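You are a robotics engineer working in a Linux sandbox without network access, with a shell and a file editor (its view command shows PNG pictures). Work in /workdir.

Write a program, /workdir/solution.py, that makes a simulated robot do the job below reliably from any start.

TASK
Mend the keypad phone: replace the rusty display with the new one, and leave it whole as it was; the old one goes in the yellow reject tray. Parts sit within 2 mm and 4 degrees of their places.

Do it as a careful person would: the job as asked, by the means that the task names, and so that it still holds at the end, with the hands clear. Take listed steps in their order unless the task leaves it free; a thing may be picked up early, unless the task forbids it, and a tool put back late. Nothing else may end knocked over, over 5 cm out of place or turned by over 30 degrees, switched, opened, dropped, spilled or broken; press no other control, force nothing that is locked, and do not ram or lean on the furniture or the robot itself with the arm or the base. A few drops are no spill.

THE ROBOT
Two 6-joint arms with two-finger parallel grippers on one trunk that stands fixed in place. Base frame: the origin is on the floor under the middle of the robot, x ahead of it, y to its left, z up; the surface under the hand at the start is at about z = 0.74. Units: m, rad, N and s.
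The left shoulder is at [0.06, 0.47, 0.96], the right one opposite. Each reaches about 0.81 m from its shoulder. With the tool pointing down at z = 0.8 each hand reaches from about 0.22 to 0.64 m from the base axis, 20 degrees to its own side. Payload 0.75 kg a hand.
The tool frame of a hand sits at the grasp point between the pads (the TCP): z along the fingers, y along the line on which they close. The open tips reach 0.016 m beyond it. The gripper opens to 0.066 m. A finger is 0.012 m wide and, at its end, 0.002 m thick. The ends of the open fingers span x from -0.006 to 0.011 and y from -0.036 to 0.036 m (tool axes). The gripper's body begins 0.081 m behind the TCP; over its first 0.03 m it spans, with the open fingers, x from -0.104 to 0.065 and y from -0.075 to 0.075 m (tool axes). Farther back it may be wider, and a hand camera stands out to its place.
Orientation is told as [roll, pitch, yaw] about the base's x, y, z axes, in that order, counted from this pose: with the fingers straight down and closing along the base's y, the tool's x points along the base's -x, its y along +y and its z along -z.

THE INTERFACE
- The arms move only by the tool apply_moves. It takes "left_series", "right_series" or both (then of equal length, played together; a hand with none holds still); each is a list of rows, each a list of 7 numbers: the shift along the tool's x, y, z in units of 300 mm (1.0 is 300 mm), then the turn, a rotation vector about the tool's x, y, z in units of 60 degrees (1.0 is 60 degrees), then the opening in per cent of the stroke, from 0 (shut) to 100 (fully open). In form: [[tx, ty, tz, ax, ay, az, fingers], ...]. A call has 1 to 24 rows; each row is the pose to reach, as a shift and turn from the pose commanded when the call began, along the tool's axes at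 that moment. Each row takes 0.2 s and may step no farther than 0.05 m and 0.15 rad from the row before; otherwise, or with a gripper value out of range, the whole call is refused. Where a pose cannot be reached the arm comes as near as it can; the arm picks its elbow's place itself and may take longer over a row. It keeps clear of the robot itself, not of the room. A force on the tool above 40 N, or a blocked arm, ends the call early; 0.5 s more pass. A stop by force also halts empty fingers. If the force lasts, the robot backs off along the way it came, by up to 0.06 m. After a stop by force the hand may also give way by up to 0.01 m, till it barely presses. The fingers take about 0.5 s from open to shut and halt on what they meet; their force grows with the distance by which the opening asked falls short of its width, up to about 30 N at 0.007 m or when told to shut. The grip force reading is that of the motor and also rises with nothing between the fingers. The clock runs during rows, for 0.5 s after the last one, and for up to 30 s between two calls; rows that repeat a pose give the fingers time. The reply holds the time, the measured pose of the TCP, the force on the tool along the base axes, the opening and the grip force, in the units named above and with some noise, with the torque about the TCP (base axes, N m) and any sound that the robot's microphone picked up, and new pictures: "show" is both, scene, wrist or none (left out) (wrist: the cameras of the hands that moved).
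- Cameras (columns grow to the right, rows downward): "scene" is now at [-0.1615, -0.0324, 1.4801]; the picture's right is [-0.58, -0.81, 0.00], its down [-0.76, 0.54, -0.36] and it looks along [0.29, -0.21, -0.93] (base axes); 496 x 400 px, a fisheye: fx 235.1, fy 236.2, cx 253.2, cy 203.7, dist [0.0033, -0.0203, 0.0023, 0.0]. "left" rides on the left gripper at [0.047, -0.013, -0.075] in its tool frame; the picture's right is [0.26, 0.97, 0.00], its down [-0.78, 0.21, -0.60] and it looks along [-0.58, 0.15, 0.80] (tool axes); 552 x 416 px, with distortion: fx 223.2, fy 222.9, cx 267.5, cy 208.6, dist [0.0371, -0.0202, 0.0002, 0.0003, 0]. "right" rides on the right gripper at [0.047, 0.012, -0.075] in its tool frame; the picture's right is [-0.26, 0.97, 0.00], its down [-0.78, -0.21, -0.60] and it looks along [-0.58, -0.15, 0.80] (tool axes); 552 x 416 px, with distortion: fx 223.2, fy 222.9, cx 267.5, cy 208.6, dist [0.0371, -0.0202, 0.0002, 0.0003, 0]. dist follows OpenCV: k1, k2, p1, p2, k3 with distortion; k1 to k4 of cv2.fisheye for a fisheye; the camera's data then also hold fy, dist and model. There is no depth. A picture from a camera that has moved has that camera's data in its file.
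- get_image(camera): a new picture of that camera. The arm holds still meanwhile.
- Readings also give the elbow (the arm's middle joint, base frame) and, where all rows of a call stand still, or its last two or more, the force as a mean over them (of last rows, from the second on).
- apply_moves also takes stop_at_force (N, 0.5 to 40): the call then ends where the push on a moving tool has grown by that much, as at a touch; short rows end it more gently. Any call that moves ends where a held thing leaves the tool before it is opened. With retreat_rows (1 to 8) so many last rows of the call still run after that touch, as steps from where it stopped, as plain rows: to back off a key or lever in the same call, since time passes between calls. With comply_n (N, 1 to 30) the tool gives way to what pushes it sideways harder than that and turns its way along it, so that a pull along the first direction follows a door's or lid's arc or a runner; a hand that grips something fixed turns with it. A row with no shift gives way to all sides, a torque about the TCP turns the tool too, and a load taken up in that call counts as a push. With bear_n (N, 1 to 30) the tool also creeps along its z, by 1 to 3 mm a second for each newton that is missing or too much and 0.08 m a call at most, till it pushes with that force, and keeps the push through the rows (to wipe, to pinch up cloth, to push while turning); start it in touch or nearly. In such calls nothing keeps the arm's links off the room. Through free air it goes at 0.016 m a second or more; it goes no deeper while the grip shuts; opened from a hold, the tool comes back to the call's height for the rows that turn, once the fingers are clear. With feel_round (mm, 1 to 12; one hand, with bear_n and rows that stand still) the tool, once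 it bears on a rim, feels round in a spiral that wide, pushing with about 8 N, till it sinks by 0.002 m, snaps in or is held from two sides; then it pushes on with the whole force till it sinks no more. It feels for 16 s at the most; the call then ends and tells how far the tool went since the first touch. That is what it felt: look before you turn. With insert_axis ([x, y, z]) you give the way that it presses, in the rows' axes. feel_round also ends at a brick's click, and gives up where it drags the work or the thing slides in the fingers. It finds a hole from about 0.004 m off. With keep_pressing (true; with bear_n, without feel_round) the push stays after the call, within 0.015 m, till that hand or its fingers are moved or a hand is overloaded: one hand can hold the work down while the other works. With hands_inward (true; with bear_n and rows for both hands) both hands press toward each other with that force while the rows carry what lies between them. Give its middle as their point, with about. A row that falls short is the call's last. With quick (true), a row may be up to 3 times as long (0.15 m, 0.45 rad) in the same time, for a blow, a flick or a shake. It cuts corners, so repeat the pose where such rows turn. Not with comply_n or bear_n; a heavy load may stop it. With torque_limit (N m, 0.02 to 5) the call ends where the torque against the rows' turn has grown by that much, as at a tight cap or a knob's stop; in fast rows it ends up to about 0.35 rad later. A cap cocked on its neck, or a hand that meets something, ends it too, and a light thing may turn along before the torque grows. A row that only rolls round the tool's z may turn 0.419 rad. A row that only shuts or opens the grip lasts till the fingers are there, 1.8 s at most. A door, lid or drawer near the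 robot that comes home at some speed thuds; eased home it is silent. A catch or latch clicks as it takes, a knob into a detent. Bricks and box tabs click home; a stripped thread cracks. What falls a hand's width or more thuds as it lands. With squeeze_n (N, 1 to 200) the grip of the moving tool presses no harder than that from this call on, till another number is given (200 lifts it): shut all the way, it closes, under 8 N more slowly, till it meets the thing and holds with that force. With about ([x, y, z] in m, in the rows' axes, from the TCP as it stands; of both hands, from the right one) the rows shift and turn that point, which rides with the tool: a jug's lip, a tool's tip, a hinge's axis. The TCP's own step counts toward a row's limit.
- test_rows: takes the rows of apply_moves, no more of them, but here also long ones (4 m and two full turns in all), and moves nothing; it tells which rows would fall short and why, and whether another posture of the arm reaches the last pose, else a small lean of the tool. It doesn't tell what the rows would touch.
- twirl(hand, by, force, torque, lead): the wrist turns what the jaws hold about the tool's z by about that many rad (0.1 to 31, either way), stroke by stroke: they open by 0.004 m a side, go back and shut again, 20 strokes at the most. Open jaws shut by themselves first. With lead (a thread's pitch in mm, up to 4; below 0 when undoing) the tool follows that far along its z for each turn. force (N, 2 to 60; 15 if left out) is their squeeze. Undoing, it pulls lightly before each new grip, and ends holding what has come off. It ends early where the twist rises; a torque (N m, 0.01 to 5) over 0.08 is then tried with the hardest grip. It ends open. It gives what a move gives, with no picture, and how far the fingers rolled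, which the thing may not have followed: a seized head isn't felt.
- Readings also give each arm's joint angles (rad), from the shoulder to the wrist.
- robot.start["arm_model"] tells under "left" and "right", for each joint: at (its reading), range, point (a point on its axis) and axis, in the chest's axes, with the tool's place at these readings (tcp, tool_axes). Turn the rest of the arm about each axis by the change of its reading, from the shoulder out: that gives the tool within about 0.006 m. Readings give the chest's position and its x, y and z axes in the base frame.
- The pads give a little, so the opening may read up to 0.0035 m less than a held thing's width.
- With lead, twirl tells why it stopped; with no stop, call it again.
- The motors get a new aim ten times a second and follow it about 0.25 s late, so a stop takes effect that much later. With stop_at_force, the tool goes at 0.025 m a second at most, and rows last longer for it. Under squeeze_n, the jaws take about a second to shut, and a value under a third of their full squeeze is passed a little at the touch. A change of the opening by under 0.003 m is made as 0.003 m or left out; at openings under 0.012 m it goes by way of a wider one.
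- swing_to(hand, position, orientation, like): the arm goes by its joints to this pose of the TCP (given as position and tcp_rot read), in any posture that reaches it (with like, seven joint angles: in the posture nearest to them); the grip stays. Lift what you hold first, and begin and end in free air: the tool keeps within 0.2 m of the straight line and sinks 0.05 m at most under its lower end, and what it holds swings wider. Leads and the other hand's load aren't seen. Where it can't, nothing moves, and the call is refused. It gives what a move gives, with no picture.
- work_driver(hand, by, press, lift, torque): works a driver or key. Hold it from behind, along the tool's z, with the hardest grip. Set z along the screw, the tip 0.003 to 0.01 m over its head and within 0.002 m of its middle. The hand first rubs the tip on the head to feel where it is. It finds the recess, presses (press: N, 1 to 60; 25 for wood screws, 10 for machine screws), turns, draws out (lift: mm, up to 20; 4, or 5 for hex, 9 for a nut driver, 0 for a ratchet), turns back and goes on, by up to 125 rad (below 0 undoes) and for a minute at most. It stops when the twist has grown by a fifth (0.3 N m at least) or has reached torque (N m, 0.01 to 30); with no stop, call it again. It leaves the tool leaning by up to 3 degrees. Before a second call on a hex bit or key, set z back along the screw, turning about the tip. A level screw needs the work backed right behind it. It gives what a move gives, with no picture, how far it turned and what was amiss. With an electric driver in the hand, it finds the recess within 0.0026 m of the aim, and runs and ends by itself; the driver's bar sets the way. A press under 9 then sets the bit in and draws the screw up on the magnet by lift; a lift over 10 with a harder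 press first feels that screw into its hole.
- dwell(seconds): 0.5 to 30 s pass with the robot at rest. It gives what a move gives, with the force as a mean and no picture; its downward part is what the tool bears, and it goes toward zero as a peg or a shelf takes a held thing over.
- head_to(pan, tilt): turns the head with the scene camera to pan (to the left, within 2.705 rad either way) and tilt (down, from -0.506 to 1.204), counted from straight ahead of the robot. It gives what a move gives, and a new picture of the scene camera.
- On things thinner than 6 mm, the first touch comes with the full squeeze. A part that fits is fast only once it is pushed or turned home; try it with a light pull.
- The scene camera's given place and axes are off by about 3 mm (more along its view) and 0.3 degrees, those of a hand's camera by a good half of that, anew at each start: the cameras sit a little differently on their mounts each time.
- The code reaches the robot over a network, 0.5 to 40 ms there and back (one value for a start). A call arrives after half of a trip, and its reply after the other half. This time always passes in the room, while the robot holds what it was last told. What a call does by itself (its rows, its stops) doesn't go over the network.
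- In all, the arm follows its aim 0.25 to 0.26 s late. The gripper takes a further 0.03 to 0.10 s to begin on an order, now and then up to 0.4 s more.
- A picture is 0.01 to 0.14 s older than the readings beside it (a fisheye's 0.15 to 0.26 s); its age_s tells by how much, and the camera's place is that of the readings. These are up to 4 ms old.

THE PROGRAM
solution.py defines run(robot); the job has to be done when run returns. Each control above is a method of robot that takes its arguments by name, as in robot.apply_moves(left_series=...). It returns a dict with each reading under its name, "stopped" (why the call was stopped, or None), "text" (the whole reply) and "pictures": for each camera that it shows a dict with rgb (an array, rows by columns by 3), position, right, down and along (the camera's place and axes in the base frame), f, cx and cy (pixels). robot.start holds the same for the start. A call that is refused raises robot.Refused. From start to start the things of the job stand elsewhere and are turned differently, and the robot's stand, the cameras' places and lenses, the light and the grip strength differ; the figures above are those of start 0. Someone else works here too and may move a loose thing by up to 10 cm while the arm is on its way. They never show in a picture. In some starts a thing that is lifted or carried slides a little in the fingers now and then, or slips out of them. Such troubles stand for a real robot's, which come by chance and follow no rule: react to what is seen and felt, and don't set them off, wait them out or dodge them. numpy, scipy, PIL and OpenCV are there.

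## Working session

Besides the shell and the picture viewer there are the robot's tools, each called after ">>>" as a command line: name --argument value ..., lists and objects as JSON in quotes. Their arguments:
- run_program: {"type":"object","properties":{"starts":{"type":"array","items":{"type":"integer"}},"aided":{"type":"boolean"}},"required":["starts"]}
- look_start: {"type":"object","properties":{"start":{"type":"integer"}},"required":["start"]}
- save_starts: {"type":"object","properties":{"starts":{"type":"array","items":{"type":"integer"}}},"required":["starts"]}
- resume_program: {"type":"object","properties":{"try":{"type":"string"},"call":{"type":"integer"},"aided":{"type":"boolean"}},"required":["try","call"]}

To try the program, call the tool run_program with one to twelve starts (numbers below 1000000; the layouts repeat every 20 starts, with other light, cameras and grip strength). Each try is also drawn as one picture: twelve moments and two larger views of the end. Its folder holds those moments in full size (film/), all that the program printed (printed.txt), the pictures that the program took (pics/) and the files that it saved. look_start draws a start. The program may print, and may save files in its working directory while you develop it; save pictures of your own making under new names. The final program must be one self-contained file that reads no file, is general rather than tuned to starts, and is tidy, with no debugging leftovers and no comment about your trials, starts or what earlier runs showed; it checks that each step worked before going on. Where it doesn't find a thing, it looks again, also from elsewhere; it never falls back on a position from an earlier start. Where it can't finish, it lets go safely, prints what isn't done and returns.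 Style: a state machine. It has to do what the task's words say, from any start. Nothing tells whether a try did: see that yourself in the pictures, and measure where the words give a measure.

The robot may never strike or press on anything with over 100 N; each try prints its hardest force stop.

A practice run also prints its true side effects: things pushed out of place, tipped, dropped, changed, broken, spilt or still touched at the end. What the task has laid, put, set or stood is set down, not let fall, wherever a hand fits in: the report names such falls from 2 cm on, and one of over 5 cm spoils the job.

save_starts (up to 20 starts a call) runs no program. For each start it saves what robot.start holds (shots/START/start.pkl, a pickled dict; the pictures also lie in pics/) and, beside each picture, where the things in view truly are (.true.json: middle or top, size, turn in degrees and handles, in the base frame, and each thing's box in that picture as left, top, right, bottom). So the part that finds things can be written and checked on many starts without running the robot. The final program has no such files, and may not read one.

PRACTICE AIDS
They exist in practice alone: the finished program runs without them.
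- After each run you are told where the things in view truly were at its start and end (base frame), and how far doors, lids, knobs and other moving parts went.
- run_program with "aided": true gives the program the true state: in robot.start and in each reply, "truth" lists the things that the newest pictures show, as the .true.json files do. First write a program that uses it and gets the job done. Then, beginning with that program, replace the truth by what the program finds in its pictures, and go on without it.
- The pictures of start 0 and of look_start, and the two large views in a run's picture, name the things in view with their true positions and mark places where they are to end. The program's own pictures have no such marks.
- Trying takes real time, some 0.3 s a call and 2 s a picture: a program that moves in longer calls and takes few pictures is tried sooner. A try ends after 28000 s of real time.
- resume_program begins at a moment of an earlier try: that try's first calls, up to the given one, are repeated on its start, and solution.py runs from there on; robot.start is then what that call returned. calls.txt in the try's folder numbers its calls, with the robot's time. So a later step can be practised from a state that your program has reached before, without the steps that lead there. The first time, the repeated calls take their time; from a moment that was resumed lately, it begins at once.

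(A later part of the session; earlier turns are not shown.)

```bash
cd /workdir && cat src/c_view.py src/d_arm.py
```

```text
# ---------------------------------------------------------------- seeing

# score: the share of the edge points in view that were found; count: how many were in view
Fit = namedtuple("Fit", "body pose cov score count")


class View:
    """One picture and the pose of the camera that took it."""

    def __init__(self, picture, pose):
        self.picture, self.pose = picture, pose
        rgb = picture["rgb"].astype(np.float32)
        self.rgb = rgb * (150 / max(np.percentile(rgb, 75), 40))
        self.hidden = np.zeros(rgb.shape[:2], np.uint8)

    def project(self, points):
        """Pixel coordinates of points in the base frame."""
        picture, k = self.picture, self.picture["dist"]
        local = apply(inv(self.pose), points)
        xy = local[..., :2] / np.maximum(local[..., 2:], 1.0)
        r2 = np.sum(xy ** 2, axis=-1, keepdims=True) + 1e-12
        if picture["model"] == "fisheye":
            angle = np.arctan(np.sqrt(r2))
            xy = xy * angle * np.polyval([*k[::-1], 1], angle ** 2) / np.sqrt(r2)
        else:
            r2, skew = np.minimum(r2, 3.0), np.array([k[3], k[2]])
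            gain = np.polyval([k[4], k[1], k[0], 1], r2) + 2 * (xy @ skew)[..., None]
            xy = xy * gain + r2 * skew
        return xy * [picture["f"], picture["fy"]] + [picture["cx"], picture["cy"]]

    def hide(self, points):
        """Marks what lies behind the hull of these points as hidden."""
        hull = cv2.convexHull(np.clip(self.project(points), -3000, 3000).astype(np.int32))
        cv2.fillConvexPoly(self.hidden, hull, 1)
        cv2.polylines(self.hidden, [hull], True, 1, 9)

    def shows(self, pixels):
        rows, columns = self.hidden.shape
        inside = np.all((pixels > 3) & (pixels < [columns - 4, rows - 4]), axis=-1)
        u, v = np.moveaxis(np.clip(pixels, 0, [columns - 1, rows - 1]).astype(int), -1, 0)
        return inside & (self.hidden[v, u] == 0)

    def sample(self, pixels, blur=0.0):
        rgb = cv2.GaussianBlur(self.rgb, (0, 0), blur) if blur else self.rgb
        return cv2.remap(rgb, pixels.astype(np.float32), None, cv2.INTER_LINEAR,
                         borderMode=cv2.BORDER_REPLICATE)

    def visible(self, body, pose, blockers=()):
        """The edge points of a body that should show; blockers are (solids, pose) pairs."""
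        edges, eye = body.edges, self.pose[:3, 3]
        points = apply(pose, edges[:, POINT])
        toward = np.sum(edges[:, OUTWARD] * (apply(inv(pose), eye) - edges[:, POINT]), axis=1)
        keep = self.shows(self.project(points)) & (toward * edges[:, FACING] >= 0)
        for solids, place in [(body.solids, pose), *blockers]:
            local = apply(inv(place), points)
            ray = apply(inv(place), eye) - local + 1e-9
            for box in solids:
                ends = np.array([(box[0::2] - local) / ray, (box[1::2] - local) / ray])
                enter, leave = ends.min(axis=0).max(axis=1), ends.max(axis=0).min(axis=1)
                keep &= ~((enter < leave) & (leave > 0) & (enter < 1))
        return edges[keep]

    def seek(self, edges, pose, reach):
        """Seeks each edge point across its edge: where it is, the normal, and a weight."""
        pixels = self.project(apply(pose, edges[:, POINT]))
        along, out = (self.project(apply(pose, edges[:, POINT] + 0.1 * edges[:, way])) - pixels
                      for way in (TANGENT, OUTWARD))
        along /= norm(along, axis=1, keepdims=True) + 1e-9
        normal = along[:, ::-1] * [1, -1]
        normal *= np.sign(np.sum(normal * out, axis=1, keepdims=True))
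        steps = np.arange(-reach - 2, reach + 2.01, 0.5)
        across = pixels[:, None] + normal[:, None] * steps[:, None]
        profile = np.mean([self.sample(across + k * along[:, None]) for k in (-1.2, 0, 1.2)], 0)
        fall = -2 * gaussian_filter1d(profile, 1.4, axis=1, order=1, mode="nearest")
        fall = np.where(edges[:, [COLOUR]] == ANY, norm(fall, axis=2) / np.sqrt(3),
                        np.einsum("nsc,nc->ns", fall, MIXES[edges[:, COLOUR].astype(int)]))
        before, here, after = fall[:, :-2], fall[:, 1:-1], fall[:, 2:]
        steps = steps[1:-1]
        peaks = (here >= before) & (here > after) & (here > 2.5) & (np.abs(steps) <= reach)
        merit = peaks * np.sqrt(np.abs(here)) * np.exp(-0.5 * (steps / (0.8 * reach)) ** 2)
        best = np.arange(len(edges)), merit.argmax(axis=1)
        bend = np.minimum(before[best] - 2 * here[best] + after[best], -1e-6)
        shift = steps[best[1]] + 0.5 * np.clip(0.5 * (before - after)[best] / bend, -0.5, 0.5)
        weight = (merit[best] > 0) * np.clip(here[best] / 12, 0.2, 1)
        return pixels + normal * shift[:, None], normal, weight

    def fit(self, body, guess, cov, blockers=(), reach=8.0):
        """The body's most likely pose, given a guess and its covariance (own axes)."""
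        change, prior = np.zeros(6), inv(cov)
        probes = np.diag([1e-3] * 3 + [1e-5] * 3)
        for reach in np.geomspace(reach, 2, 3 + int(reach / 3)):
            edges = self.visible(body, guess @ twist(change), blockers)
            if len(edges) < 15:
                return Fit(body, guess, cov, 0.0, len(edges))
            found, normal, weight = self.seek(edges, guess @ twist(change), reach)

            def misses(vector):
                pixels = self.project(apply(guess @ twist(vector), edges[:, POINT]))
                return np.sum((pixels - found) * normal, axis=1)

            miss = misses(change)
            jacobian = np.transpose([(misses(change + p) - miss) / p.sum() for p in probes])
            for scale in np.maximum(reach / np.arange(2, 6), 0.5):
                trust = weight / (1 + (miss / scale) ** 2) ** 2 / max(reach / 3, 1) ** 2
                information = jacobian.T @ (jacobian * trust[:, None]) + prior
                change = change - solve(information, jacobian.T @ (trust * miss) + prior @ change)
                miss = misses(change)
        score = np.mean((np.abs(miss) < 1) & (weight > 0))
        return Fit(body, guess @ twist(change), inv(information), score, len(edges))

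    def laid_on(self, plane, size, cell):
        """The picture laid on a grid in this pose's x-y plane: colours, and where they hold."""
        steps = cell * np.arange(-size, size + 1)
        grid = np.stack(np.meshgrid(steps, steps, [0], indexing="ij"), axis=-1)[:, :, 0]
        pixels = self.project(apply(plane, grid))
        per_cell = cell * self.picture["f"] / norm((self.pose - plane)[:3, 3])
        return self.sample(pixels, 0.4 * per_cell), self.shows(pixels)

    def sweep(self, body, floor, tilt, radius, cell, swing, count):
        """Tries a tilted body at all places and headings on a floor; gives the best poses."""
        edges = body.edges[body.edges[:, FACING] <= 0]
        edges = edges[::1 + len(edges) // 80]
        points = apply(tilt, [edges[:, POINT] + step for step in
                              (0, 0.1 * edges[:, TANGENT], 0.1 * edges[:, OUTWARD])])
        raised = frame(z=np.median(points[0, :, 2]))
        eye = apply(inv(floor @ raised), self.pose[:3, 3])
        extent = norm(edges[:, :2], axis=1).max()
        inner, margin = int(radius / cell), int(1.2 * extent / cell) + 2
        rgb, valid = self.laid_on(floor @ raised, inner + margin, cell)
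        answers = {}
        for colour in set(edges[:, COLOUR]):
            fall = -np.array(np.gradient(rgb @ MIXES[int(colour)]))
            fall *= valid / (norm(fall, axis=0) + 3)
            for way in range(16):
                match = fall[0] * np.cos(way * np.pi / 8) + fall[1] * np.sin(way * np.pi / 8)
                match = np.maximum(match, -match * (colour == ANY)).astype(np.float32) ** 3
                answers[colour, way] = match + cv2.dilate(match, np.ones((3, 3), np.uint8))
        pace = min(1.5 * cell / extent, 0.15)
        yaws = pace * np.arange(-int(swing / pace), int(swing / pace) + 1)
        size = 2 * inner + 1
        scores = np.zeros((len(yaws), size, size), np.float32)
        for score, yaw in zip(scores, yaws):
            rays = apply(inv(raised) @ frame(yaw=yaw), points) - eye
            spots, along, out = eye[:2] - rays[..., :2] * eye[2] / rays[..., 2:]
            normal = (along - spots)[:, ::-1] * [1, -1]
            normal *= np.sign(np.sum(normal * (out - spots), axis=1, keepdims=True))
            ways = np.rint(np.arctan2(normal[:, 1], normal[:, 0]) * 8 / np.pi).astype(int) % 16
            cells = np.clip(np.rint(spots / cell).astype(int) + margin, 0, 2 * margin)
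            for (i, j), colour, way in zip(cells, edges[:, COLOUR], ways):
                score += answers[colour, way][i:i + size, j:j + size]
        found, near = [], int(0.3 * extent / cell) + 1
        for _ in range(count):
            k, i, j = np.unravel_index(scores.argmax(), scores.shape)
            pose = floor @ frame(cell * (i - inner), cell * (j - inner), yaw=yaws[k]) @ tilt
            found.append((scores[k, i, j] / len(edges), body, pose))
            alike = np.cos(yaws - yaws[k]) > 0
            scores[alike, max(i - near, 0):i + near + 1, max(j - near, 0):j + near + 1] = 0
        return found


def camera_pose(picture):
    return from_axes([picture["right"], picture["down"], picture["along"]], picture["position"])


# ---------------------------------------------------------------- the arms

DOWN = np.diag([-1.0, 1.0, -1.0])               # the tool's axes at zero roll, pitch and yaw
TIPS = rigid(DOWN, (3.4, 0, 16))                # the hand's frame in the tool's
STROKE = 66.0
JOINTS = [0, 1, 3, 4, 5, 6]                     # the readings that belong to real joints
REACH = 588.0                                   # from shoulder to wrist, elbow still bent

# A joint comes to rest at its aim plus its sag, less its friction in the way that it moved.
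SAG = np.array([0, 42.5, 27, 0, 0, 0]) / 1e6                    # per mm of the hand's lever
FRICTION = np.array([2.6, 4.6, 3.2, 2.8, 3.4, 3]) / 1000        # without any load
SCATTER = np.array([1, 1.5, 1.5, 2, 1.5, 2]) / 1000             # of a joint that turns back
STIFFNESS = np.array([115, 262, 235, 70, 90, 12]) * 1000.0      # N mm per rad
# Errors of a pose that count alike when the hand is steered.
ALIKE = np.array([0.25, 0.25, 0.4, 0.012, 0.012, 0.01])
CUBE = np.array(list(product(np.linspace(-1, 1, 17), repeat=3)))


class Arm:
    """One arm: its kinematics, moves that allow for sag and friction, and its camera."""

    def __init__(self, robot, side, sounds):
        self.robot, self.side, self.sounds = robot, side, sounds
        self.sign = 1 if side == "left" else -1
        self.waiting = frame(350, 170 * self.sign, 890)         # before it meets the other hand
        start, model = robot.start, robot.start["arm_model"][side]
        chest = from_axes(start["chest axes"], start["chest position"])
        axes = np.array(model["axis"])[JOINTS] @ chest[:3, :3].T
        self.axes = axes / norm(axes, axis=1, keepdims=True)
        self.points = apply(chest, 1000 * np.array(model["point"])[JOINTS])
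        self.zero = np.array(model["at"])[JOINTS]
        self.limits = np.array(model["range"])[JOINTS]
        self.rest = chest @ from_axes(model["tool_axes"], model["tcp"]) @ TIPS
        self.trim = np.zeros(6)                 # true joint angles less the readings
        self.bias = np.zeros(6)                 # sag that the last moves showed beyond the usual
        self.way = np.zeros(6)                  # in which each joint last moved
        self.opening = STROKE
        self.read(start)
        self.aim = self.joints - self.give(self.joints)[0]
        self.told_mount = inv(self.pose) @ camera_pose(start["pictures"][side])
        self.mount, self.mount_cov = self.told_mount, spread(2.5, 0.004)

    def forward(self, joints):
        """The hand's pose at these joint angles, and its Jacobian."""
        pose, axes, points = np.eye(4), [], []
        turns = Rotation.from_rotvec(self.axes * (joints - self.zero)[:, None]).as_matrix()
        for turn, axis, point in zip(turns, self.axes, self.points):
            axes.append(pose[:3, :3] @ axis)
            points.append(apply(pose, point))
            pose = pose @ rigid(turn, point - turn @ point)
        pose = pose @ self.rest
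        return pose, np.vstack([np.cross(axes, pose[:3, 3] - points).T, np.transpose(axes)])

    def inverse(self, goal, joints):
        scale = np.array([1, 1, 1, 200, 200, 200])
        for _ in range(40):
            pose, jacobian = self.forward(joints)
            jacobian, miss = jacobian * scale[:, None], error(pose, goal) * scale
            if norm(miss) < 1e-3:
                break
            change = solve(jacobian.T @ jacobian + np.eye(6), jacobian.T @ miss)
            joints = joints + change / max(1, np.abs(change).max() / 0.4)
        return joints

    def give(self, joints):
        """The joints' sag and friction in this posture."""
        sag = -SAG * self.forward(joints)[1][2]
        return sag, FRICTION + 0.48 * np.abs(sag)

    def wrist(self, pose):
        return apply(pose @ inv(self.rest), self.points[4])

    def bearings(self, pose):
        """The heading of the arm's plane, and how far the hand is turned out of it."""
        plane = np.arctan2(*(self.wrist(pose) - self.points[0])[1::-1])
        return np.array([plane, (heading(pose) - plane + np.pi) % (2 * np.pi) - np.pi])

    def reaches(self, pose):
        return 250 < norm(self.wrist(pose) - self.points[1]) < REACH \
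            and abs(self.bearings(pose)[1]) < 2.7

    def distance(self, pose):
        return norm(pose[:2, 3] - self.points[0, :2])

    @property
    def pose(self):
        return self.forward(self.joints + self.trim)[0]

    def read(self, reply):
        def own(name):
            return np.array(reply[f"{self.side}_{name}"])

        turn = Rotation.from_euler("xyz", own("tcp_rot")).as_matrix() @ DOWN
        self.angles = own("joint angles")
        self.joints = self.inverse(rigid(turn, 1000 * own("position")) @ TIPS, self.angles[JOINTS])
        self.width, self.force = 1000 * own("width"), own("force")
        heard = "".join(re.findall("heard:.*", reply.get("text", "")))
        self.sounds += re.findall("snap|pop", heard)

    def picture(self):
        picture = self.robot.get_image(camera=self.side)["pictures"][self.side]
        self.joints = self.inverse(camera_pose(picture) @ inv(self.told_mount), self.joints)
        return View(picture, self.pose @ self.mount)

    def view(self):
        """A new picture, with the fingers marked as hiding what is behind them."""
        view = self.picture()
        for side in (-1, 1):
            view.hide(apply(self.pose, finger_hull(self.width, side)))
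        return view

    def find_fingers(self):
        """Learns how the camera sits on the hand from where it sees the open fingers."""
        view = self.picture()
        fits = [view.fit(fingers(self.width), self.pose @ frame(*shift), self.mount_cov)
                for shift in product((-2, 0, 2), (-2, 0, 2), (0,))]
        best = max(fits, key=lambda fit: fit.score)
        if best.score > 0.6:
            self.mount = inv(best.pose) @ view.pose
        return best.score > 0.6

    def level(self, seen, height):
        """Trims the joints by a thing known to lie level at this height; gives its pose."""
        hand = self.pose
        true = flat(seen, height) @ inv(seen) @ hand
        true[:2, 3] = hand[:2, 3]
        self.trim = self.inverse(true, self.joints + self.trim) - self.joints
        return true @ inv(hand) @ seen

    def swing(self, goal):
        """A move through free air that also makes the motors' aims known again."""
        joints = self.inverse(goal, self.joints + self.trim) - self.trim
        aim, like = joints - self.give(joints)[0], self.angles.copy()
        like[JOINTS] = aim
        tool = self.forward(aim)[0] @ inv(TIPS)
        self.read(self.robot.swing_to(
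            hand=self.side, position=(tool[:3, 3] / 1000).tolist(), like=like.tolist(),
            orientation=Rotation.from_matrix(tool[:3, :3] @ DOWN).as_euler("xyz").tolist()))
        self.aim, self.bias, self.way = aim, np.zeros(6), np.zeros(6)

    def send(self, aims):
        """Gives the motors these aims, one a row."""
        for first in range(0, len(aims), 24):
            origin = self.forward(self.aim)[0] @ inv(TIPS)
            rows = [offset(origin, self.forward(aim)[0] @ inv(TIPS)) / np.repeat([300, np.pi / 3], 3)
                    for aim in aims[first:first + 24]]
            series = [[*row.tolist(), float(100 * self.opening / STROKE)] for row in rows]
            reply = self.robot.apply_moves(**{f"{self.side}_series": series})
            self.read(reply)
            self.aim = aims[first:first + 24][-1]
            if reply["stopped"]:
                self.aim = self.joints
                raise Trouble(f"the {self.side} arm stopped: {reply['stopped']}")

    def drive(self, path):
        """Leads the joints' readings along a path; learns from where they end."""
        at, aims, moved = self.joints, [], np.zeros(6, bool)
        self.bias = 0.4 * self.bias
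        for joints in path:
            moves = np.abs(joints - at) > 3e-4
            self.way = np.where(moves, np.sign(joints - at), self.way)
            moved |= moves
            sag, friction = self.give(joints)
            lead = self.way * friction * np.where(moved, 1, 0.3) - sag - self.bias
            if not aims:
                aims.append(at + lead - 0.15 * self.way * friction)
            at = np.where(moves, joints, at)
            aims.append(at + lead)
        self.send(aims + aims[-1:])
        self.bias += 0.7 * moved * np.clip(self.joints - at, -0.008, 0.008)

    def move(self, *goals, pace=20.0):
        """Straight moves from goal to goal, pace mm a row."""
        joints, path = self.joints + self.trim, []
        for start, goal in zip((self.pose, *goals), goals):
            shift, yaw = (goal - start)[:3, 3], np.sum(self.bearings(goal) - self.bearings(start))
            tilt = offset(frame(yaw=yaw) @ start, goal) * [0, 0, 0, 1, 1, 1]
            count = int(max(norm(shift) / pace, (abs(yaw) + norm(tilt)) / 0.08)) + 1
            for share in np.arange(1, count + 1) / count:
                pose = frame(yaw=share * yaw) @ start @ twist(share * tilt)
                pose[:3, 3] = start[:3, 3] + share * shift
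                joints = self.inverse(pose, joints)
                path.append(joints - self.trim)
        if np.any((path < self.limits[:, 0]) | (path > self.limits[:, 1])) \
                or np.min(path, axis=0)[2] < 0.2:
            raise Trouble(f"the {self.side} arm does not reach that far")
        self.drive(path)

    def steer(self, goal):
        """A small step. The aim is only shifted, as its turns come out too coarse."""
        pose, jacobian = self.forward(self.joints + self.trim)
        aim, aim_jacobian = self.forward(self.aim)
        sag, friction = self.give(self.joints)
        shift, before = np.zeros(3), self.joints
        for size in (10, 2.5, 0.5):
            shifts = shift + size * CUBE
            rest = self.aim + shifts @ inv(aim_jacobian)[:, :3].T + sag + self.bias
            moves = np.clip(before, rest - friction, rest + friction) - before
            cost = norm((moves @ jacobian.T - error(pose, goal)) / ALIKE, axis=1) ** 2
            cost += (moves * self.way < 0) @ norm(jacobian * SCATTER / ALIKE[:, None], axis=0) ** 2
            best = np.argmin(cost + 0.05 * norm(shifts, axis=1) ** 2)
            shift = shifts[best]
        self.send([self.inverse(frame(*shift) @ aim, self.aim)] * 2)
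        moved = np.abs(self.joints - before) > 4e-4
        self.way = np.where(moved, np.sign(self.joints - before), self.way)
        slack = self.joints - self.aim - sag - self.bias
        expected = np.where(moved, -self.way * friction, np.clip(slack, -friction, friction))
        self.bias += 0.6 * np.clip(slack - expected, -0.005, 0.005)

    def push(self, force, rows=2):
        """Bears with this upward force (N) on whatever holds the hand back."""
        load = force * self.forward(self.joints + self.trim)[1][2] / STIFFNESS
        sag, friction = self.give(self.joints)
        self.bias, self.way = np.zeros(6), np.sign(load)
        self.send([self.joints - sag + load + np.clip(3 * load, -friction, friction)] * rows)

    def set_opening(self, opening):
        """Sets the fingers, with the joints bearing on nothing."""
        self.opening = min(opening, STROKE)
        self.push(0, rows=4)
```

```bash
cd /workdir && cat src/e_things.py
```

```text
# ---------------------------------------------------------------- things

FOUND, SURE = 0.6, 0.8          # scores from which a fit is taken, and taken at once
LEVEL = np.eye(4)


class Thing:
    """Something whose pose is followed from picture to picture."""

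    swing = np.pi / 2           # how far it may be turned from a guess and still look different
    doubt = spread(4, 0.05)     # of a pose that a sweep suggests

    def __init__(self, name, body):
        self.name, self.body = name, body
        extent = norm(body.edges[:, :2], axis=1).max()
        self.cell = extent / 25
        self.stance = frame(-min(0.45 * extent, 25), 0, min(20 + extent, 100))   # to look from
        self.pose = self.cov = self.sighting = None
        self.score = 0.0

    @property
    def lost(self):
        return self.score < FOUND

    @property
    def plain(self):
        """Whether it was seen so well that no other attitude has to be tried."""
        return self.score > SURE

    def rank(self, view, fits):
        """The fits that may be the thing, the one that explains most edges first."""
        return sorted(fits, key=lambda fit: fit.count * (0.6 - fit.score))

    def take(self, view, fits):
        """Takes the best of these fits if it is good enough."""
        for fit in self.rank(view, [fit for fit in fits if fit.count >= 25 and fit.score >= FOUND]):
            self.body, self.pose, self.cov, self.score = fit[:4]
            self.sighting = inv(view.pose) @ fit.pose
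            return True
        self.score = 0.0
        return False

    def attitudes(self, guess):
        """How it may lie near a guess: groups of (body, floor, tilt), the likeliest first."""
        return [[(self.body, flat(guess, TABLE), LEVEL)]]

    def hints(self, view, group, radius, cell, count):
        """The likeliest bodies and poses for a group of attitudes, best first."""
        hits = [hit for attitude in group
                for hit in view.sweep(*attitude, radius, cell, self.swing, count)]
        return [hit[1:] for hit in sorted(hits, key=lambda hit: -hit[0])]

    def search(self, view, guess, blockers, radius=60, attitudes=None):
        """Finds the thing anywhere round a guess."""
        fits = [view.fit(self.body, guess, self.doubt, blockers, 10)]
        for group in attitudes or self.attitudes(guess):
            fits += [view.fit(body, pose, self.doubt, blockers, 10)
                     for body, pose in self.hints(view, group, radius, self.cell, 2)[:16]]
            if self.take(view, fits) and self.plain:
                break
        return not self.lost

    def track(self, view, blockers):
        """Finds the thing close to where it should be; one that is out of sight stays put."""
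        if len(view.visible(self.body, self.pose, blockers)) < 30:
            return True
        moved = offset(self.sighting, inv(view.pose) @ self.pose)
        way = min(norm(moved[:3]) + 200 * norm(moved[3:]), 100)
        cov = self.cov + spread(0.15 + 0.03 * way, 0.002 + 0.0002 * way)
        fits = [view.fit(self.body, self.pose, cov, blockers, 3 + 0.07 * way)]
        if fits[0].score < SURE:
            others = [view.fit(self.body, self.pose @ frame(x, y, yaw=yaw), cov + spread(2, 0.04),
                               blockers)
                      for x, y, yaw in [(0, 0, 0), (4, 0, 0), (-4, 0, 0), (0, 3, 0), (0, -3, 0),
                                        (0, 0, 0.07), (0, 0, -0.07)]]
            fits += [fit for fit in others if fit.score > fits[0].score + 0.08]
        return self.take(view, fits)


class Part(Thing):
    """A part of the phone.

    faces: its shapes upright and overturned; size: length, width and height; seat: its x and
    z in the jig's frame; hold: x and z of the fingertips in its own frame; play: how much
    wider the fingers come over it; guide: how far over its seat it meets its first guide;
    slot: its x and y on the rails; snaps: whether it has to be pressed home.
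    """

    swing = np.pi
    doubt = spread(4, 0.2, 0.05)

    def __init__(self, name, faces, size, seat, hold, play, guide=4, slot=None, snaps=False):
        super().__init__(name, faces[0])
        self.faces, self.size, self.hold, self.play = faces, np.array(size), hold, play
        self.guide, self.snaps = guide, snaps
        self.clear = TABLE + seat[1] + guide + 17       # the height at which it is carried
        self.seat, self.slot = frame(seat[0], 0, seat[1]), slot and frame(*slot, 15)
        self.corners = np.array(list(product((-0.5, 0.5), (-0.5, 0.5), (0,)))) * size
        self.short = size[0] + play < STROKE            # the fingers can span its length

    @property
    def overturned(self):
        return self.body is self.faces[1]

    @property
    def plain(self):
        return self.score > 0.9 and not self.overturned

    def take(self, view, fits):
        """An overturned part looks the same both ways round; it keeps the heading that it had."""
        before = LEVEL if self.lost or not self.overturned else self.pose
        if super().take(view, fits) and self.overturned and self.pose[:3, 0] @ before[:3, 0] < 0:
            self.pose, self.sighting = (pose @ frame(yaw=np.pi) for pose in (self.pose, self.sighting))
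            self.cov = self.cov * np.outer(*[(-1, -1, 1, -1, -1, 1)] * 2)
        return not self.lost

    def roll_over(self):
        """Makes its other face the one that is followed."""
        self.body = self.faces[not self.overturned]
        self.pose = self.pose @ frame(z=self.size[2], roll=np.pi)

    def attitudes(self, guess):
        angles = (-1.25, -0.85, -0.45, 0.45, 0.85, 1.25)
        tilts = [frame(roll=angle) for angle in angles]
        tilts += [frame(pitch=angle) for angle in (angles if self.short else (-0.22, 0.22))]
        level = [(z, LEVEL) for z in (0, 15, self.seat[2, 3])]
        leaning = [(3 + apply(tilt, self.corners)[:, 2].max(), tilt) for tilt in tilts]
        return [[(body, flat(guess, TABLE + z), tilt) for z, tilt in group for body in self.faces]
                for group in (level, leaning)]

    def misfit(self, seat):
        """How far its corners are off this seat at most, sideways and upward."""
        shifts = apply(inv(seat) @ self.pose, self.corners) - self.corners
        return np.abs(shifts[:, :2]).max(), shifts[:, 2].max()

    def grasp(self, lean, x=None, yaw=0.0):
        """The hand's pose in the part's frame, its wrist leaning back by so much."""
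        return frame(yaw=yaw) @ frame(self.hold[0] if x is None else x, 0,
                                      self.hold[1] + 4.7 * abs(np.sin(lean)), pitch=-lean)

    def span(self, grasp):
        """Its width between the fingers."""
        return np.abs(grasp[:2, 1]).round() @ self.size[:2]

    def makeshifts(self):
        """Grasps all round it, each off its middle so that another hand has room beside."""
        places = (-9, 9) if self.short else (-10, 10, -28, 28, -46, 46)
        yaws = np.arange(0, 4, 1 if self.short else 2) * np.pi / 2
        return [self.grasp(lean, x, yaw)
                for lean, x, yaw in product((0, -0.25, 0.25, -0.5, 0.5), places, yaws)]


class Display(Part):
    def __init__(self, name, rusty):
        super().__init__(name, (DISPLAY, DISPLAY_OVER), (46, 38, 4), (21, 29), (0, 1.9), 7)
        self.rusty = rusty

    def spotted(self, view, pose):
        grid = np.stack(np.meshgrid(np.arange(-2, 19), np.arange(-14, 15), [4]), axis=-1)[:, :, 0]
        rgb = view.sample(view.project(apply(pose, grid))).reshape(-1, 3)
        return np.std((rgb[:, 0] - rgb[:, 1]) / (rgb.sum(axis=1) + 30)) > 0.02

    def rank(self, view, fits):
        """Leaves out the fits at a place where the best one shows the other display's back."""
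        kept, others = [], []
        for fit in super().rank(view, fits):
            if fit.body is DISPLAY and self.spotted(view, fit.pose) != self.rusty:
                others.append(fit.pose)
            elif all(norm((fit.pose - pose)[:3, 3]) > 20 for pose in others):
                kept.append(fit)
        return kept
```

```bash
cd /workdir && cat src/f_mender.py
```

```text
# ---------------------------------------------------------------- the job

TRAVEL = TABLE + 85             # the empty fingers clear everything at this height
LEANS = sorted(np.arange(-0.3, 0.46, 0.05), key=lambda lean: abs(lean - 0.01))
EASY_LEAN = 0.22                # a part is rather handed on than gripped with more lean
MEETING = frame(350, 0, 890)    # where one hand takes a part from the other
MAP, MAP_SIZE, MAP_CELL = frame(350, 0, TABLE), 60, 4
TRIES = 12                      # grasps and troubles that one move may take


class Mender:
    """The state machine. Each state is a method that returns the next state."""

    def __init__(self, robot):
        self.robot, self.sounds = robot, []
        self.arms = [Arm(robot, side, self.sounds) for side in ("right", "left")]
        self.jig, self.rails, self.tray = (
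            Thing("jig", JIG), Thing("rails", RAILS), Thing("reject tray", TRAY))
        self.stack = [
            Part("cover", (COVER, COVER_OVER), (116, 50, 15.5), seat=(0, 29.7), hold=(-18, 5),
                 play=11, guide=12, slot=(0, -81), snaps=True),
            Part("battery", (BATTERY, BATTERY_OVER), (53, 34, 5), seat=(-16.05, 37.7),
                 hold=(0, 1.8), play=8, slot=(0, -21)),
            Part("chassis", (CHASSIS, CHASSIS_OVER), (112, 46, 5), seat=(0, 32.7),
                 hold=(-12, 1.5), play=9, guide=5, slot=(0, 35), snaps=True),
            Part("board", (BOARD, BOARD_OVER), (108, 42, 3), seat=(0, 33), hold=(-10, -1.8),
                 play=6, slot=(6, 95))]
        old, new = Display("rusty display", True), Display("new display", False)
        self.parts = [*self.stack, old, new]
        self.moves = [*((part, self.rails) for part in self.stack), (old, self.tray),
                      *((part, self.jig) for part in [new, *self.stack[::-1]])]
        self.inside = {*self.stack, old}
        self.arm = None         # the arm that is out over the table
        self.span = STROKE      # how wide the part is between its fingers
        self.grip = None        # the held part's pose in the hand
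        self.goal = None        # the pose in which the held part is to end
        self.ground = None      # what it is to lie in or on; None for the table
        self.room = None        # map of the free table, as the head's camera last showed it
        self.tries = 0          # spent on the present move
        self.misses = 0         # grasps that failed in a row

    @property
    def part(self):
        return self.moves[0][0]

    @property
    def place(self):
        return self.moves[0][1]

    def run(self):
        state = self.survey
        while state:
            try:
                state = state()
            except (Trouble, self.robot.Refused) as trouble:
                print(f"{self.part.name} to {self.place.name}: {trouble}")
                self.tries += 1
                state = self.recover if self.tries <= TRIES + 2 else self.finish

    # -- states

    def survey(self):
        """Finds the phone."""
        for arm in self.arms:
            arm.find_fingers()
            self.park(arm)
        cover = self.stack[0]
        self.find(cover)
        self.jig.pose = cover.pose @ inv(cover.seat)
        self.find(self.jig)
        for part in self.inside:
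            part.pose = self.jig.pose @ part.seat
        return self.look

    def look(self):
        """Sees where the part is, and so what is left to do with it."""
        part, place = self.part, self.place
        if place.lost:
            self.find(place)
        self.find(part)
        if norm((part.pose - place.pose)[:2, 3]) < 60:
            self.watch(place, radius=110)
        arrived = self.arrived()
        if arrived and (place is not self.jig or not part.snaps or self.snapped()):
            return self.advance
        self.tries += 1
        if self.tries > TRIES:
            return self.finish
        if arrived:
            return self.press
        return self.pick if self.handy() else self.salvage

    def advance(self):
        part, place = self.moves.pop(0)
        if place is self.jig:
            self.inside.add(part)
        self.tries = 0
        return self.look if self.moves else self.finish

    def pick(self):
        """Takes the part up by its usual grasp."""
        part, grasp = self.part, self.plan()
        self.seize(grasp)
        if self.arm.side == "left":
            self.arm.level(part.pose, part.pose[2, 3])
        self.lift()
        if self.ground is not self.jig:
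            return self.lay
        return self.insert if abs((self.grip @ grasp)[2, 3]) < 1.2 else self.put_aside

    def salvage(self):
        """Takes up a part that lies badly, by a grasp for which there is room."""
        part, view = self.part, self.arm.view()
        for thing in (self.jig, self.rails, self.tray):
            if not thing.lost and norm((thing.pose - part.pose)[:2, 3]) < 190:
                self.follow(view, thing, 60)
        if self.handy():
            return self.pick
        grasps = self.free_grasps(part.pose)
        if not grasps or self.misses % 3 == 2:
            return self.nudge
        self.seize(grasps[self.misses % len(grasps)][1])
        self.lift()
        return self.turn_over if part.overturned and self.place is not self.tray else self.put_aside

    def nudge(self):
        """Pushes a part that offers no grasp to where there is more room."""
        arm, part = self.arm, self.part
        pushes = self.free_pushes()
        self.misses += 1
        if not pushes:
            raise Trouble("there is no room to grip or push it")
        _, start, shift = pushes[self.misses // 4 % len(pushes)]
        start = inv(part.pose) @ start
        arm.set_opening(0)
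        self.travel(frame(z=45) @ part.pose @ start)
        part.track(arm.view(), [])
        start = part.pose @ start
        self.touch_down(start, 1)
        for share in np.linspace(0, 1, int(norm(shift) / 8) + 1)[1:]:
            arm.move(frame(*(share * shift)) @ start, pace=4)
            if arm.force @ shift < -12 * norm(shift):
                break
        arm.move(frame(*(-4 * shift / norm(shift))) @ arm.pose, frame(z=50) @ arm.pose, pace=6)
        part.pose, self.misses = frame(*(0.7 * shift)) @ part.pose, 0
        return self.look

    def turn_over(self):
        """Hands an overturned part to the other hand, which so gets it upright."""
        giver, part, grip = self.arm, self.part, self.grip
        taker = self.arms[giver is self.arms[0]]
        square = frame(yaw=quarters(heading(grip)))
        held = MEETING @ frame(roll=-giver.sign * np.pi / 2)
        giver.move(frame(z=MEETING[2, 3] - giver.pose[2, 3]) @ giver.pose, giver.waiting,
                   held @ square @ inv(grip))
        facing = held @ frame(z=part.size[2], roll=np.pi)
        beside = -10 * np.sign((square @ inv(grip))[0, 3])
        self.arm, self.grip = taker, None
        part.roll_over()
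        try:
            taker.set_opening(STROKE)
            taker.move(taker.waiting, facing @ part.stance)
            floors = [(part.body, facing @ frame(z=z), LEVEL) for z in (-15, 0, 15)]
            if not part.search(taker.view(), facing, [], attitudes=[floors]):
                raise Trouble("the other hand's camera does not show it")
            self.seize(part.grasp(0, beside, quarters(heading(inv(part.pose) @ facing))))
        except Trouble:
            self.arm, self.grip = giver, grip
            part.roll_over()
            raise
        finally:
            idle = taker if self.arm is giver else giver
            idle.set_opening(STROKE)
            idle.move(idle.pose @ frame(z=70), idle.waiting)
            self.park(idle)
            self.arm.move(self.arm.waiting)
        return self.put_aside

    def put_aside(self):
        """Chooses where to lay a part that is not held well enough for the phone."""
        part, goals = self.part, self.goals()
        ways = [(self.tray, goal) for goal in goals if self.place is self.tray]
        if part.slot is not None and not self.rails.lost:
            ways.append((self.rails, self.rails.pose @ part.slot))
        ways += [(None, spot) for spot in self.bare_spots()]
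        for self.ground, self.goal in ways:
            if self.brings(self.arm, inv(self.grip), self.goal) \
                    and (self.ground or self.transfer(self.goal, goals)):
                return self.lay
        raise Trouble("there is no free place on the table")

    def lay(self):
        """Sets the held part down on the rails, in the tray or on the table."""
        self.carry(self.goal)
        if self.ground:
            spot = inv(self.ground.pose) @ self.goal
            self.watch(self.ground, radius=110)
            self.goal = flat(self.ground.pose @ spot, self.goal[2, 3])
        self.touch_down(self.goal @ inv(self.grip))
        self.release()
        return self.look

    def insert(self):
        """Lowers the held part into its seat, watching it and the jig."""
        self.carry(self.jig.pose @ self.part.seat)
        for _ in range(4):
            self.hover(self.part.guide + 4)
            if self.glide():
                self.release()
                return self.look
            self.lift()
        raise Trouble("it does not sink into its seat")

    def press(self):
        """Pushes the seated part home with the shut fingertips."""
        arm, part = self.arm, self.part
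        lean = next((lean for lean in LEANS if arm.reaches(part.pose @ part.grasp(lean, 12))), 0)
        arm.set_opening(0)
        for x in (0, -35, 12):
            spot = frame(x, 0, part.size[2], pitch=-lean)
            self.travel(frame(z=20) @ part.pose @ spot)
            self.watch(part)
            self.touch_down(part.pose @ spot)
            for force in (10, 14, 18, 22, 26):
                if not self.snapped():
                    arm.push(-force)
            arm.move(frame(z=20) @ arm.pose, pace=6)
            if self.snapped():
                return self.look
        return self.pick

    def recover(self):
        """Gets the hand clear; a part that it still holds is first put down."""
        if self.grip is not None and self.holds():
            self.lift()
            self.arm.swing(self.arm.pose)
            return self.put_aside
        if self.arm:
            self.release()
            self.arm.swing(self.arm.pose)
        if self.tries > TRIES:
            return self.finish
        return self.survey if self.jig.sighting is None else self.look

    def finish(self):
        """Lets go, takes the hands away and tells what is left."""
        try:
            if self.grip is not None:
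                self.touch_down(self.arm.pose, 60)
                self.release()
            for arm in self.arms:
                self.park(arm)
        except (Trouble, self.robot.Refused) as trouble:
            print(f"the hands are not clear: {trouble}")
        for part, place in self.moves:
            print(f"not done: {part.name} to {place.name}")

    # -- judging and planning

    def holds(self):
        return abs(self.arm.width - self.span + 1.1) < 2

    def snapped(self):
        return self.sounds[-1:] == ["snap"]

    def arrived(self):
        part, place = self.part, self.place
        if place is self.tray:
            where = inv(place.pose) @ part.pose
            return np.all(np.abs(where[:3, 3]) < (26, 36, 10)) and slope(where) < 0.2
        if part.overturned:
            return False
        aside, above = part.misfit(self.goals()[0])
        if place is self.rails:
            return aside < 11 and above < 6
        return aside < 1.5 and above < 1.8 + 1.5 * part.snaps

    def handy(self):
        """Whether the part lies so that its usual grasp is worth a try."""
        part = self.part
        points = apply(part.pose @ part.grasp(0), hand_points(part.size[1] + part.play))
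        return not part.overturned and slope(part.pose) < 0.15 and self.misses % 3 == 0 \
            and self.gaps(points).min() > -1.5

    def gaps(self, points, floor=-np.inf):
        """How far these points are over a floor, the fixtures and the other parts."""
        solids = [(thing.body.solids, thing.pose)
                  for thing in (self.jig, self.rails, self.tray) if not thing.lost]
        solids += self.part_solids(but=self.part)
        return np.min([points[..., 2] - floor, *(relief(*solid, points) for solid in solids)], 0)

    def goals(self):
        """The poses in which the part may end."""
        if self.place is self.tray:
            return [flat(self.tray.pose, TABLE + 4) @ frame(yaw=yaw)
                    for yaw in sorted(np.arange(-1.6, 1.7, 0.4), key=abs)]
        return [self.place.pose @ (self.part.seat if self.place is self.jig else self.part.slot)]

    def brings(self, arm, grasp, pose):
        """Whether the arm reaches the part with this grasp, lying in this pose and lifted over it."""
        return all(arm.reaches(flat(pose, z) @ grasp) for z in (pose[2, 3], self.part.clear))

    def transfer(self, source, goals, most=1.0):
        """An arm, a grasp and a goal with which the part gets there in one go, or None."""
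        for lean, arm in product([lean for lean in LEANS if abs(lean) < most], self.arms):
            grasp = self.part.grasp(lean)
            if self.brings(arm, grasp, source):
                for goal in goals:
                    if self.brings(arm, grasp, goal):
                        return arm, grasp, goal
        return None

    def plan(self):
        """Chooses arm, goal and grasp; where no arm reaches both ends, the goal is on the table."""
        part, goals = self.part, self.goals()
        for most in (EASY_LEAN, 1.0):
            self.ground, way = self.place, self.transfer(part.pose, goals, most)
            if way is None:
                self.overview()
                spots = [spot for spot in self.bare_spots() if self.transfer(spot, goals, most)]
                self.ground, way = None, self.transfer(part.pose, spots, most)
            if way:
                break
        else:
            self.misses += 1
            raise Trouble("no arm reaches")
        arm, grasp, self.goal = way
        if arm is not self.arm and not self.inspect(arm, part, part.pose):
            raise Trouble("the other hand's camera does not show it")
        return grasp

    def bare_spots(self):
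        """Poses in which the part would lie on free table, the roomiest and straightest first."""
        length, width, _ = self.part.size
        spots = np.array(list(product(range(-100, 120, 12), range(-156, 157, 12),
                                      np.arange(-5, 7) * np.pi / 6)))
        run = (length - width) / 2 * np.c_[np.cos(spots[:, 2]), np.sin(spots[:, 2])]
        cells = np.rint([(spots[:, :2] + end * run) / MAP_CELL for end in (-1, 0, 1)]).astype(int)
        room = self.room[cells[..., 0] + MAP_SIZE, cells[..., 1] + MAP_SIZE].min(axis=0) - width / 2
        order = np.argsort(6 * np.abs(spots[:, 2]) - np.minimum(room, 35))
        return [MAP @ frame(x, y, yaw=yaw) for x, y, yaw in spots[order[room[order] > 12]][:600]]

    def free_grasps(self, pose):
        """Costs and makeshift grasps with room for the fingers, were the part in this pose."""
        part, found = self.part, []
        floor = apply(pose, part.corners)[:, 2].min()
        rises = np.arange(0, part.size[2] - part.hold[1] - 0.9, 0.4)
        for grasp in part.makeshifts():
            hand, span = pose @ grasp, part.span(grasp)
            if slope(hand) < 0.65 and self.arm.reaches(hand):
                points = apply(hand, np.r_[hand_points(span), hand_points(span + part.play + 1)])
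                gaps = self.gaps(points + rises[:, None, None] * pose[:3, 2], floor)
                for rise in rises[gaps.min(axis=1) > 0][:1]:
                    cost = rise + 2 * slope(hand) + slope(grasp) + 0.3 * abs(heading(hand))
                    found.append((cost + norm(grasp[:2, 3]) / 30, frame(z=rise) @ grasp))
        return sorted(found, key=lambda entry: entry[0])

    def free_pushes(self):
        """Costs, first poses and shifts of the shut fingers for pushing the part by an edge."""
        part, found = self.part, []
        floor = apply(part.pose, part.corners)[:, 2].min()
        inner = apply(part.pose, np.array(list(product(*[np.linspace(-0.42, 0.42, 5)] * 2, (0,)))) * part.size)
        for yaw, length in product(np.arange(4) * np.pi / 2, (30, 45, 60)):
            turn = frame(yaw=yaw)
            way = (part.pose @ turn)[:3, 0] * [1, 1, 0]
            way, level = way / norm(way), norm(way) > 0.7
            end = flat(frame(*(length * way)) @ part.pose, part.pose[2, 3])
            if not level or end[0, 3] < 270 or apply(end, part.corners)[:, 0].max() > self.jig.pose[0, 3] + 118:
                continue
            track = np.linspace(0, length + 12, 10)[:, None, None] * way
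            cost = length / 30 + 0.5 * max(-self.gaps(inner + track * length / (length + 12)).min(), 0)
            cost += min([20] + [cost for cost, _ in self.free_grasps(end)])
            along, across = np.abs(turn[:2, :2]) @ part.size[:2]
            for aside, roll, lean in product((0, -0.3, 0.3), (0, -0.3, 0.3), (0, 0.25, 0.45)):
                edge = apply(part.pose @ turn, (-along / 2, aside * across, part.size[2]))
                for depth in (7, 5, 3.5, 2.5, 1.5):
                    start = frame(*(edge - 12 * way - (0, 0, depth)), roll, -lean)
                    if self.arm.reaches(start) and self.arm.reaches(frame(*track[-1, 0]) @ start) \
                            and self.gaps(apply(start, hand_points(0)) + track, floor).min() > 0.5:
                        found.append((cost + 5 / depth + 3 * abs(aside) + 2 * slope(start), start, track[-1, 0]))
                        break
        return sorted(found, key=lambda entry: entry[0])

    # -- looking

    def overview(self):
        """The head camera's view, with the arms out of the way."""
        if self.arm:
            self.park(self.arm)
        picture = self.robot.get_image(camera="scene")["pictures"]["scene"]
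        view = View(picture, camera_pose(picture))
        rgb = cv2.GaussianBlur(np.log(view.laid_on(MAP, MAP_SIZE, MAP_CELL)[0] + 20), (0, 0), 1)
        plain = norm(np.gradient(rgb, axis=(0, 1)), axis=(0, 3)) < 0.04
        self.room = MAP_CELL * cv2.distanceTransform(plain.astype(np.uint8), cv2.DIST_L2, 5)
        return view

    def guesses(self, thing):
        """Where to look: where it last was, then what the head's and the hands' cameras suggest."""
        if thing.pose is not None:
            yield thing.pose
        view = self.without_others(self.overview(), thing)
        for _, pose in thing.hints(view, thing.attitudes(frame(400, -100))[0], 420, 4, 3)[:5]:
            yield pose
        for y in (-60, 120, -240, 280, -420):
            self.take_over(self.arms[y > 0])
            self.travel(frame(340, y, TABLE + 150))
            view = self.without_others(self.arm.view(), thing)
            if thing.search(view, frame(380, y, TABLE), self.blockers(thing), 150):
                yield thing.pose

    def without_others(self, view, thing):
        """The view with the parts hidden that are known to lie elsewhere."""
        for part in self.parts:
            if part is not thing and not part.lost and part not in self.inside:
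                view.hide(apply(part.pose, part.body.edges[:, POINT]))
        return view

    def find(self, thing):
        for guess in self.guesses(thing):
            arms = sorted(self.arms, key=lambda arm: arm.distance(guess) - 100 * (arm is self.arm))
            if any(self.inspect(arm, thing, guess) for arm in arms):
                return
        raise Trouble(f"the {thing.name} is not to be seen")

    def inspect(self, arm, thing, guess):
        """Looks at a place from above; tells whether the thing is there."""
        for _ in range(3):
            level = flat(guess, guess[2, 3])
            stances = (level @ frame(yaw=yaw) @ frame(pitch=-lean) @ thing.stance
                       for yaw in (0, np.pi) for lean in LEANS)
            stance = next(filter(arm.reaches, stances), None)
            if stance is None:
                return False
            self.take_over(arm)
            self.travel(stance)
            if arm.opening < 40:
                arm.set_opening(STROKE)
            if not thing.search(arm.view(), guess, self.blockers(thing)):
                return False
            moved, guess = offset(level, flat(thing.pose, level[2, 3])), thing.pose
            if norm(moved[:2]) < 20 and abs(moved[5]) < 0.3:
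                break
        if thing is self.jig:
            thing.pose = arm.level(thing.pose, TABLE)
        return True

    def part_solids(self, but=None):
        """The solids and poses of the parts whose places are known."""
        return [(part.body.solids, self.jig.pose @ part.seat if part in self.inside else part.pose)
                for part in self.parts
                if part is not but and (part in self.inside or part.pose is not None)]

    def blockers(self, thing):
        """What may hide the jig, the rails or the tray: the parts, with a margin."""
        if isinstance(thing, Part):
            return []
        return [(solids + (-2, 2, -2, 2, 0, 0), pose) for solids, pose in self.part_solids()]

    def follow(self, view, thing, radius):
        blockers = self.blockers(thing)
        return thing.track(view, blockers) or thing.search(view, thing.pose, blockers, radius)

    def watch(self, thing, radius=30):
        """Takes a picture and brings the thing's pose up to date, and that of a held part."""
        view, part = self.arm.view(), self.part
        if self.grip is not None:
            part.pose = self.arm.pose @ self.grip
            if not part.track(view, []) and thing is self.jig:
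                raise Trouble("it has shifted in the fingers")
            self.grip = inv(self.arm.pose) @ part.pose
            if thing is part:
                return
        if not self.follow(view, thing, radius):
            raise Trouble(f"the {thing.name} is not where it was")

    # -- moving

    def park(self, arm):
        if arm is self.arm:
            arm.move(frame(z=max(TRAVEL + 30 - arm.pose[2, 3], 0)) @ arm.pose)
            self.arm = None
        arm.swing(frame(300, 400 * arm.sign, 960))

    def take_over(self, arm):
        if self.arm is not arm:
            if self.arm:
                self.park(self.arm)
            self.arm = arm

    def travel(self, goal):
        """Moves the hand to a pose by a way that clears everything."""
        arm = self.arm
        if norm((goal - arm.pose)[:2, 3]) > 40:
            for pose in (arm.pose, goal):
                if pose[2, 3] < TRAVEL - 10:
                    arm.move(frame(z=TRAVEL - pose[2, 3]) @ pose)
        arm.move(goal)

    def seize(self, grasp):
        """Leads the fingers round the part by sight and shuts them on it."""
        arm, part = self.arm, self.part
        self.misses += 1
        self.span, body = part.span(grasp), part.body
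        arm.set_opening(self.span + part.play)
        self.travel(part.pose @ frame(z=30) @ grasp)
        for height in (part.size[2] - grasp[2, 3] + 7, 3.5):
            self.watch(part)
            if part.body is not body or norm(offset(arm.pose, part.pose @ grasp)[3:]) > 0.3:
                raise Trouble("it lies otherwise than it seemed")
            arm.move(part.pose @ frame(z=height) @ grasp, pace=5)
        for leeway in np.linspace(1.2, 3, 12):
            self.watch(part)
            miss = offset(part.pose @ grasp, arm.pose)
            if norm(miss[:3] / [1.5, 0.8, 0.5]) < leeway or arm.force[2] > 5:
                break
            arm.steer(part.pose @ grasp)
        reached = grasp @ frame(miss[0], 0, miss[2], pitch=miss[4])
        if reached[2, 3] - 4.7 * np.sin(slope(reached)) > part.size[2] - 0.6:
            raise Trouble("the fingers do not get round it")
        arm.set_opening(0)
        if not self.holds():
            raise Trouble("the fingers did not close on it")
        self.grip, self.misses = inv(reached), 0
        self.watch(part)
        self.inside.discard(part)
        self.sounds.clear()

    def lift(self):
        """Draws the held part straight up out of whatever holds it."""
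        arm, start = self.arm, self.arm.pose
        arm.move(frame(z=5) @ start, pace=2)
        for force in (5, 8, 12, 16, 22):
            if arm.pose[2, 3] > start[2, 3] + 1.5:
                break
            arm.push(force)
        else:
            raise Trouble("it does not come off")
        arm.move(frame(z=self.part.guide + 8) @ start, pace=3)

    def carry(self, goal):
        """Brings the held part over a goal, low but clear of everything."""
        for pose in (self.arm.pose @ self.grip, goal):
            self.arm.move(flat(pose, self.part.clear) @ inv(self.grip), pace=15)

    def touch_down(self, pose, depth=14):
        """Lowers the hand to about this pose, till it bears on something."""
        arm = self.arm
        arm.move(frame(z=9) @ pose, pace=6)
        for height in np.arange(7, -depth, -1.5):
            arm.steer(frame(z=height) @ pose)
            if arm.force[2] > 4 or arm.pose[2, 3] > pose[2, 3] + height + 2.5:
                break

    def seat_miss(self):
        """Looks, and tells how far the held part is off its seat."""
        self.watch(self.jig)
        return offset(self.jig.pose @ self.part.seat, self.part.pose)

    def over_seat(self, height):
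        return self.jig.pose @ self.part.seat @ frame(z=height) @ inv(self.grip)

    def hover(self, height):
        """Brings the held part square over its seat."""
        self.seat_miss()
        for _ in range(6):
            self.arm.move(self.over_seat(height + 6), self.over_seat(height), pace=3.5)
            miss = self.seat_miss() - [0, 0, height, 0, 0, 0]
            if np.all(np.abs(miss) < [1.2, 1.2, 1.5, 0.015, 0.015, 0.005]):
                break

    def glide(self):
        """Steers the held part down while it is square; tells whether it sank onto its seat."""
        arm, part = self.arm, self.part
        miss, seated = self.seat_miss(), 1.0 + 1.5 * part.snaps
        height = miss[2]
        for _ in range(40):
            square = norm(miss[:2]) < 0.6 or miss[2] < seated
            height = min(height, miss[2] + 0.5) - 1.3 if square else miss[2] - 0.3
            arm.steer(self.over_seat(height))
            miss = self.seat_miss()
            if arm.force[2] > 5 or height < min(miss[2] - 3, 0):
                break
        if miss[2] > seated + 2:
            return False
        arm.push(-4)
        miss = self.seat_miss()
        return norm(miss[:2]) < 1.1 and miss[2] < seated

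    def release(self):
        """Opens the fingers and takes them up and away."""
        arm, part = self.arm, self.part
        if self.grip is not None:
            part.pose, self.grip = arm.pose @ self.grip, None
        arm.set_opening(self.span + part.play)
        arm.move(frame(z=25) @ arm.pose, pace=6)


def run(robot):
    Mender(robot).run()
```

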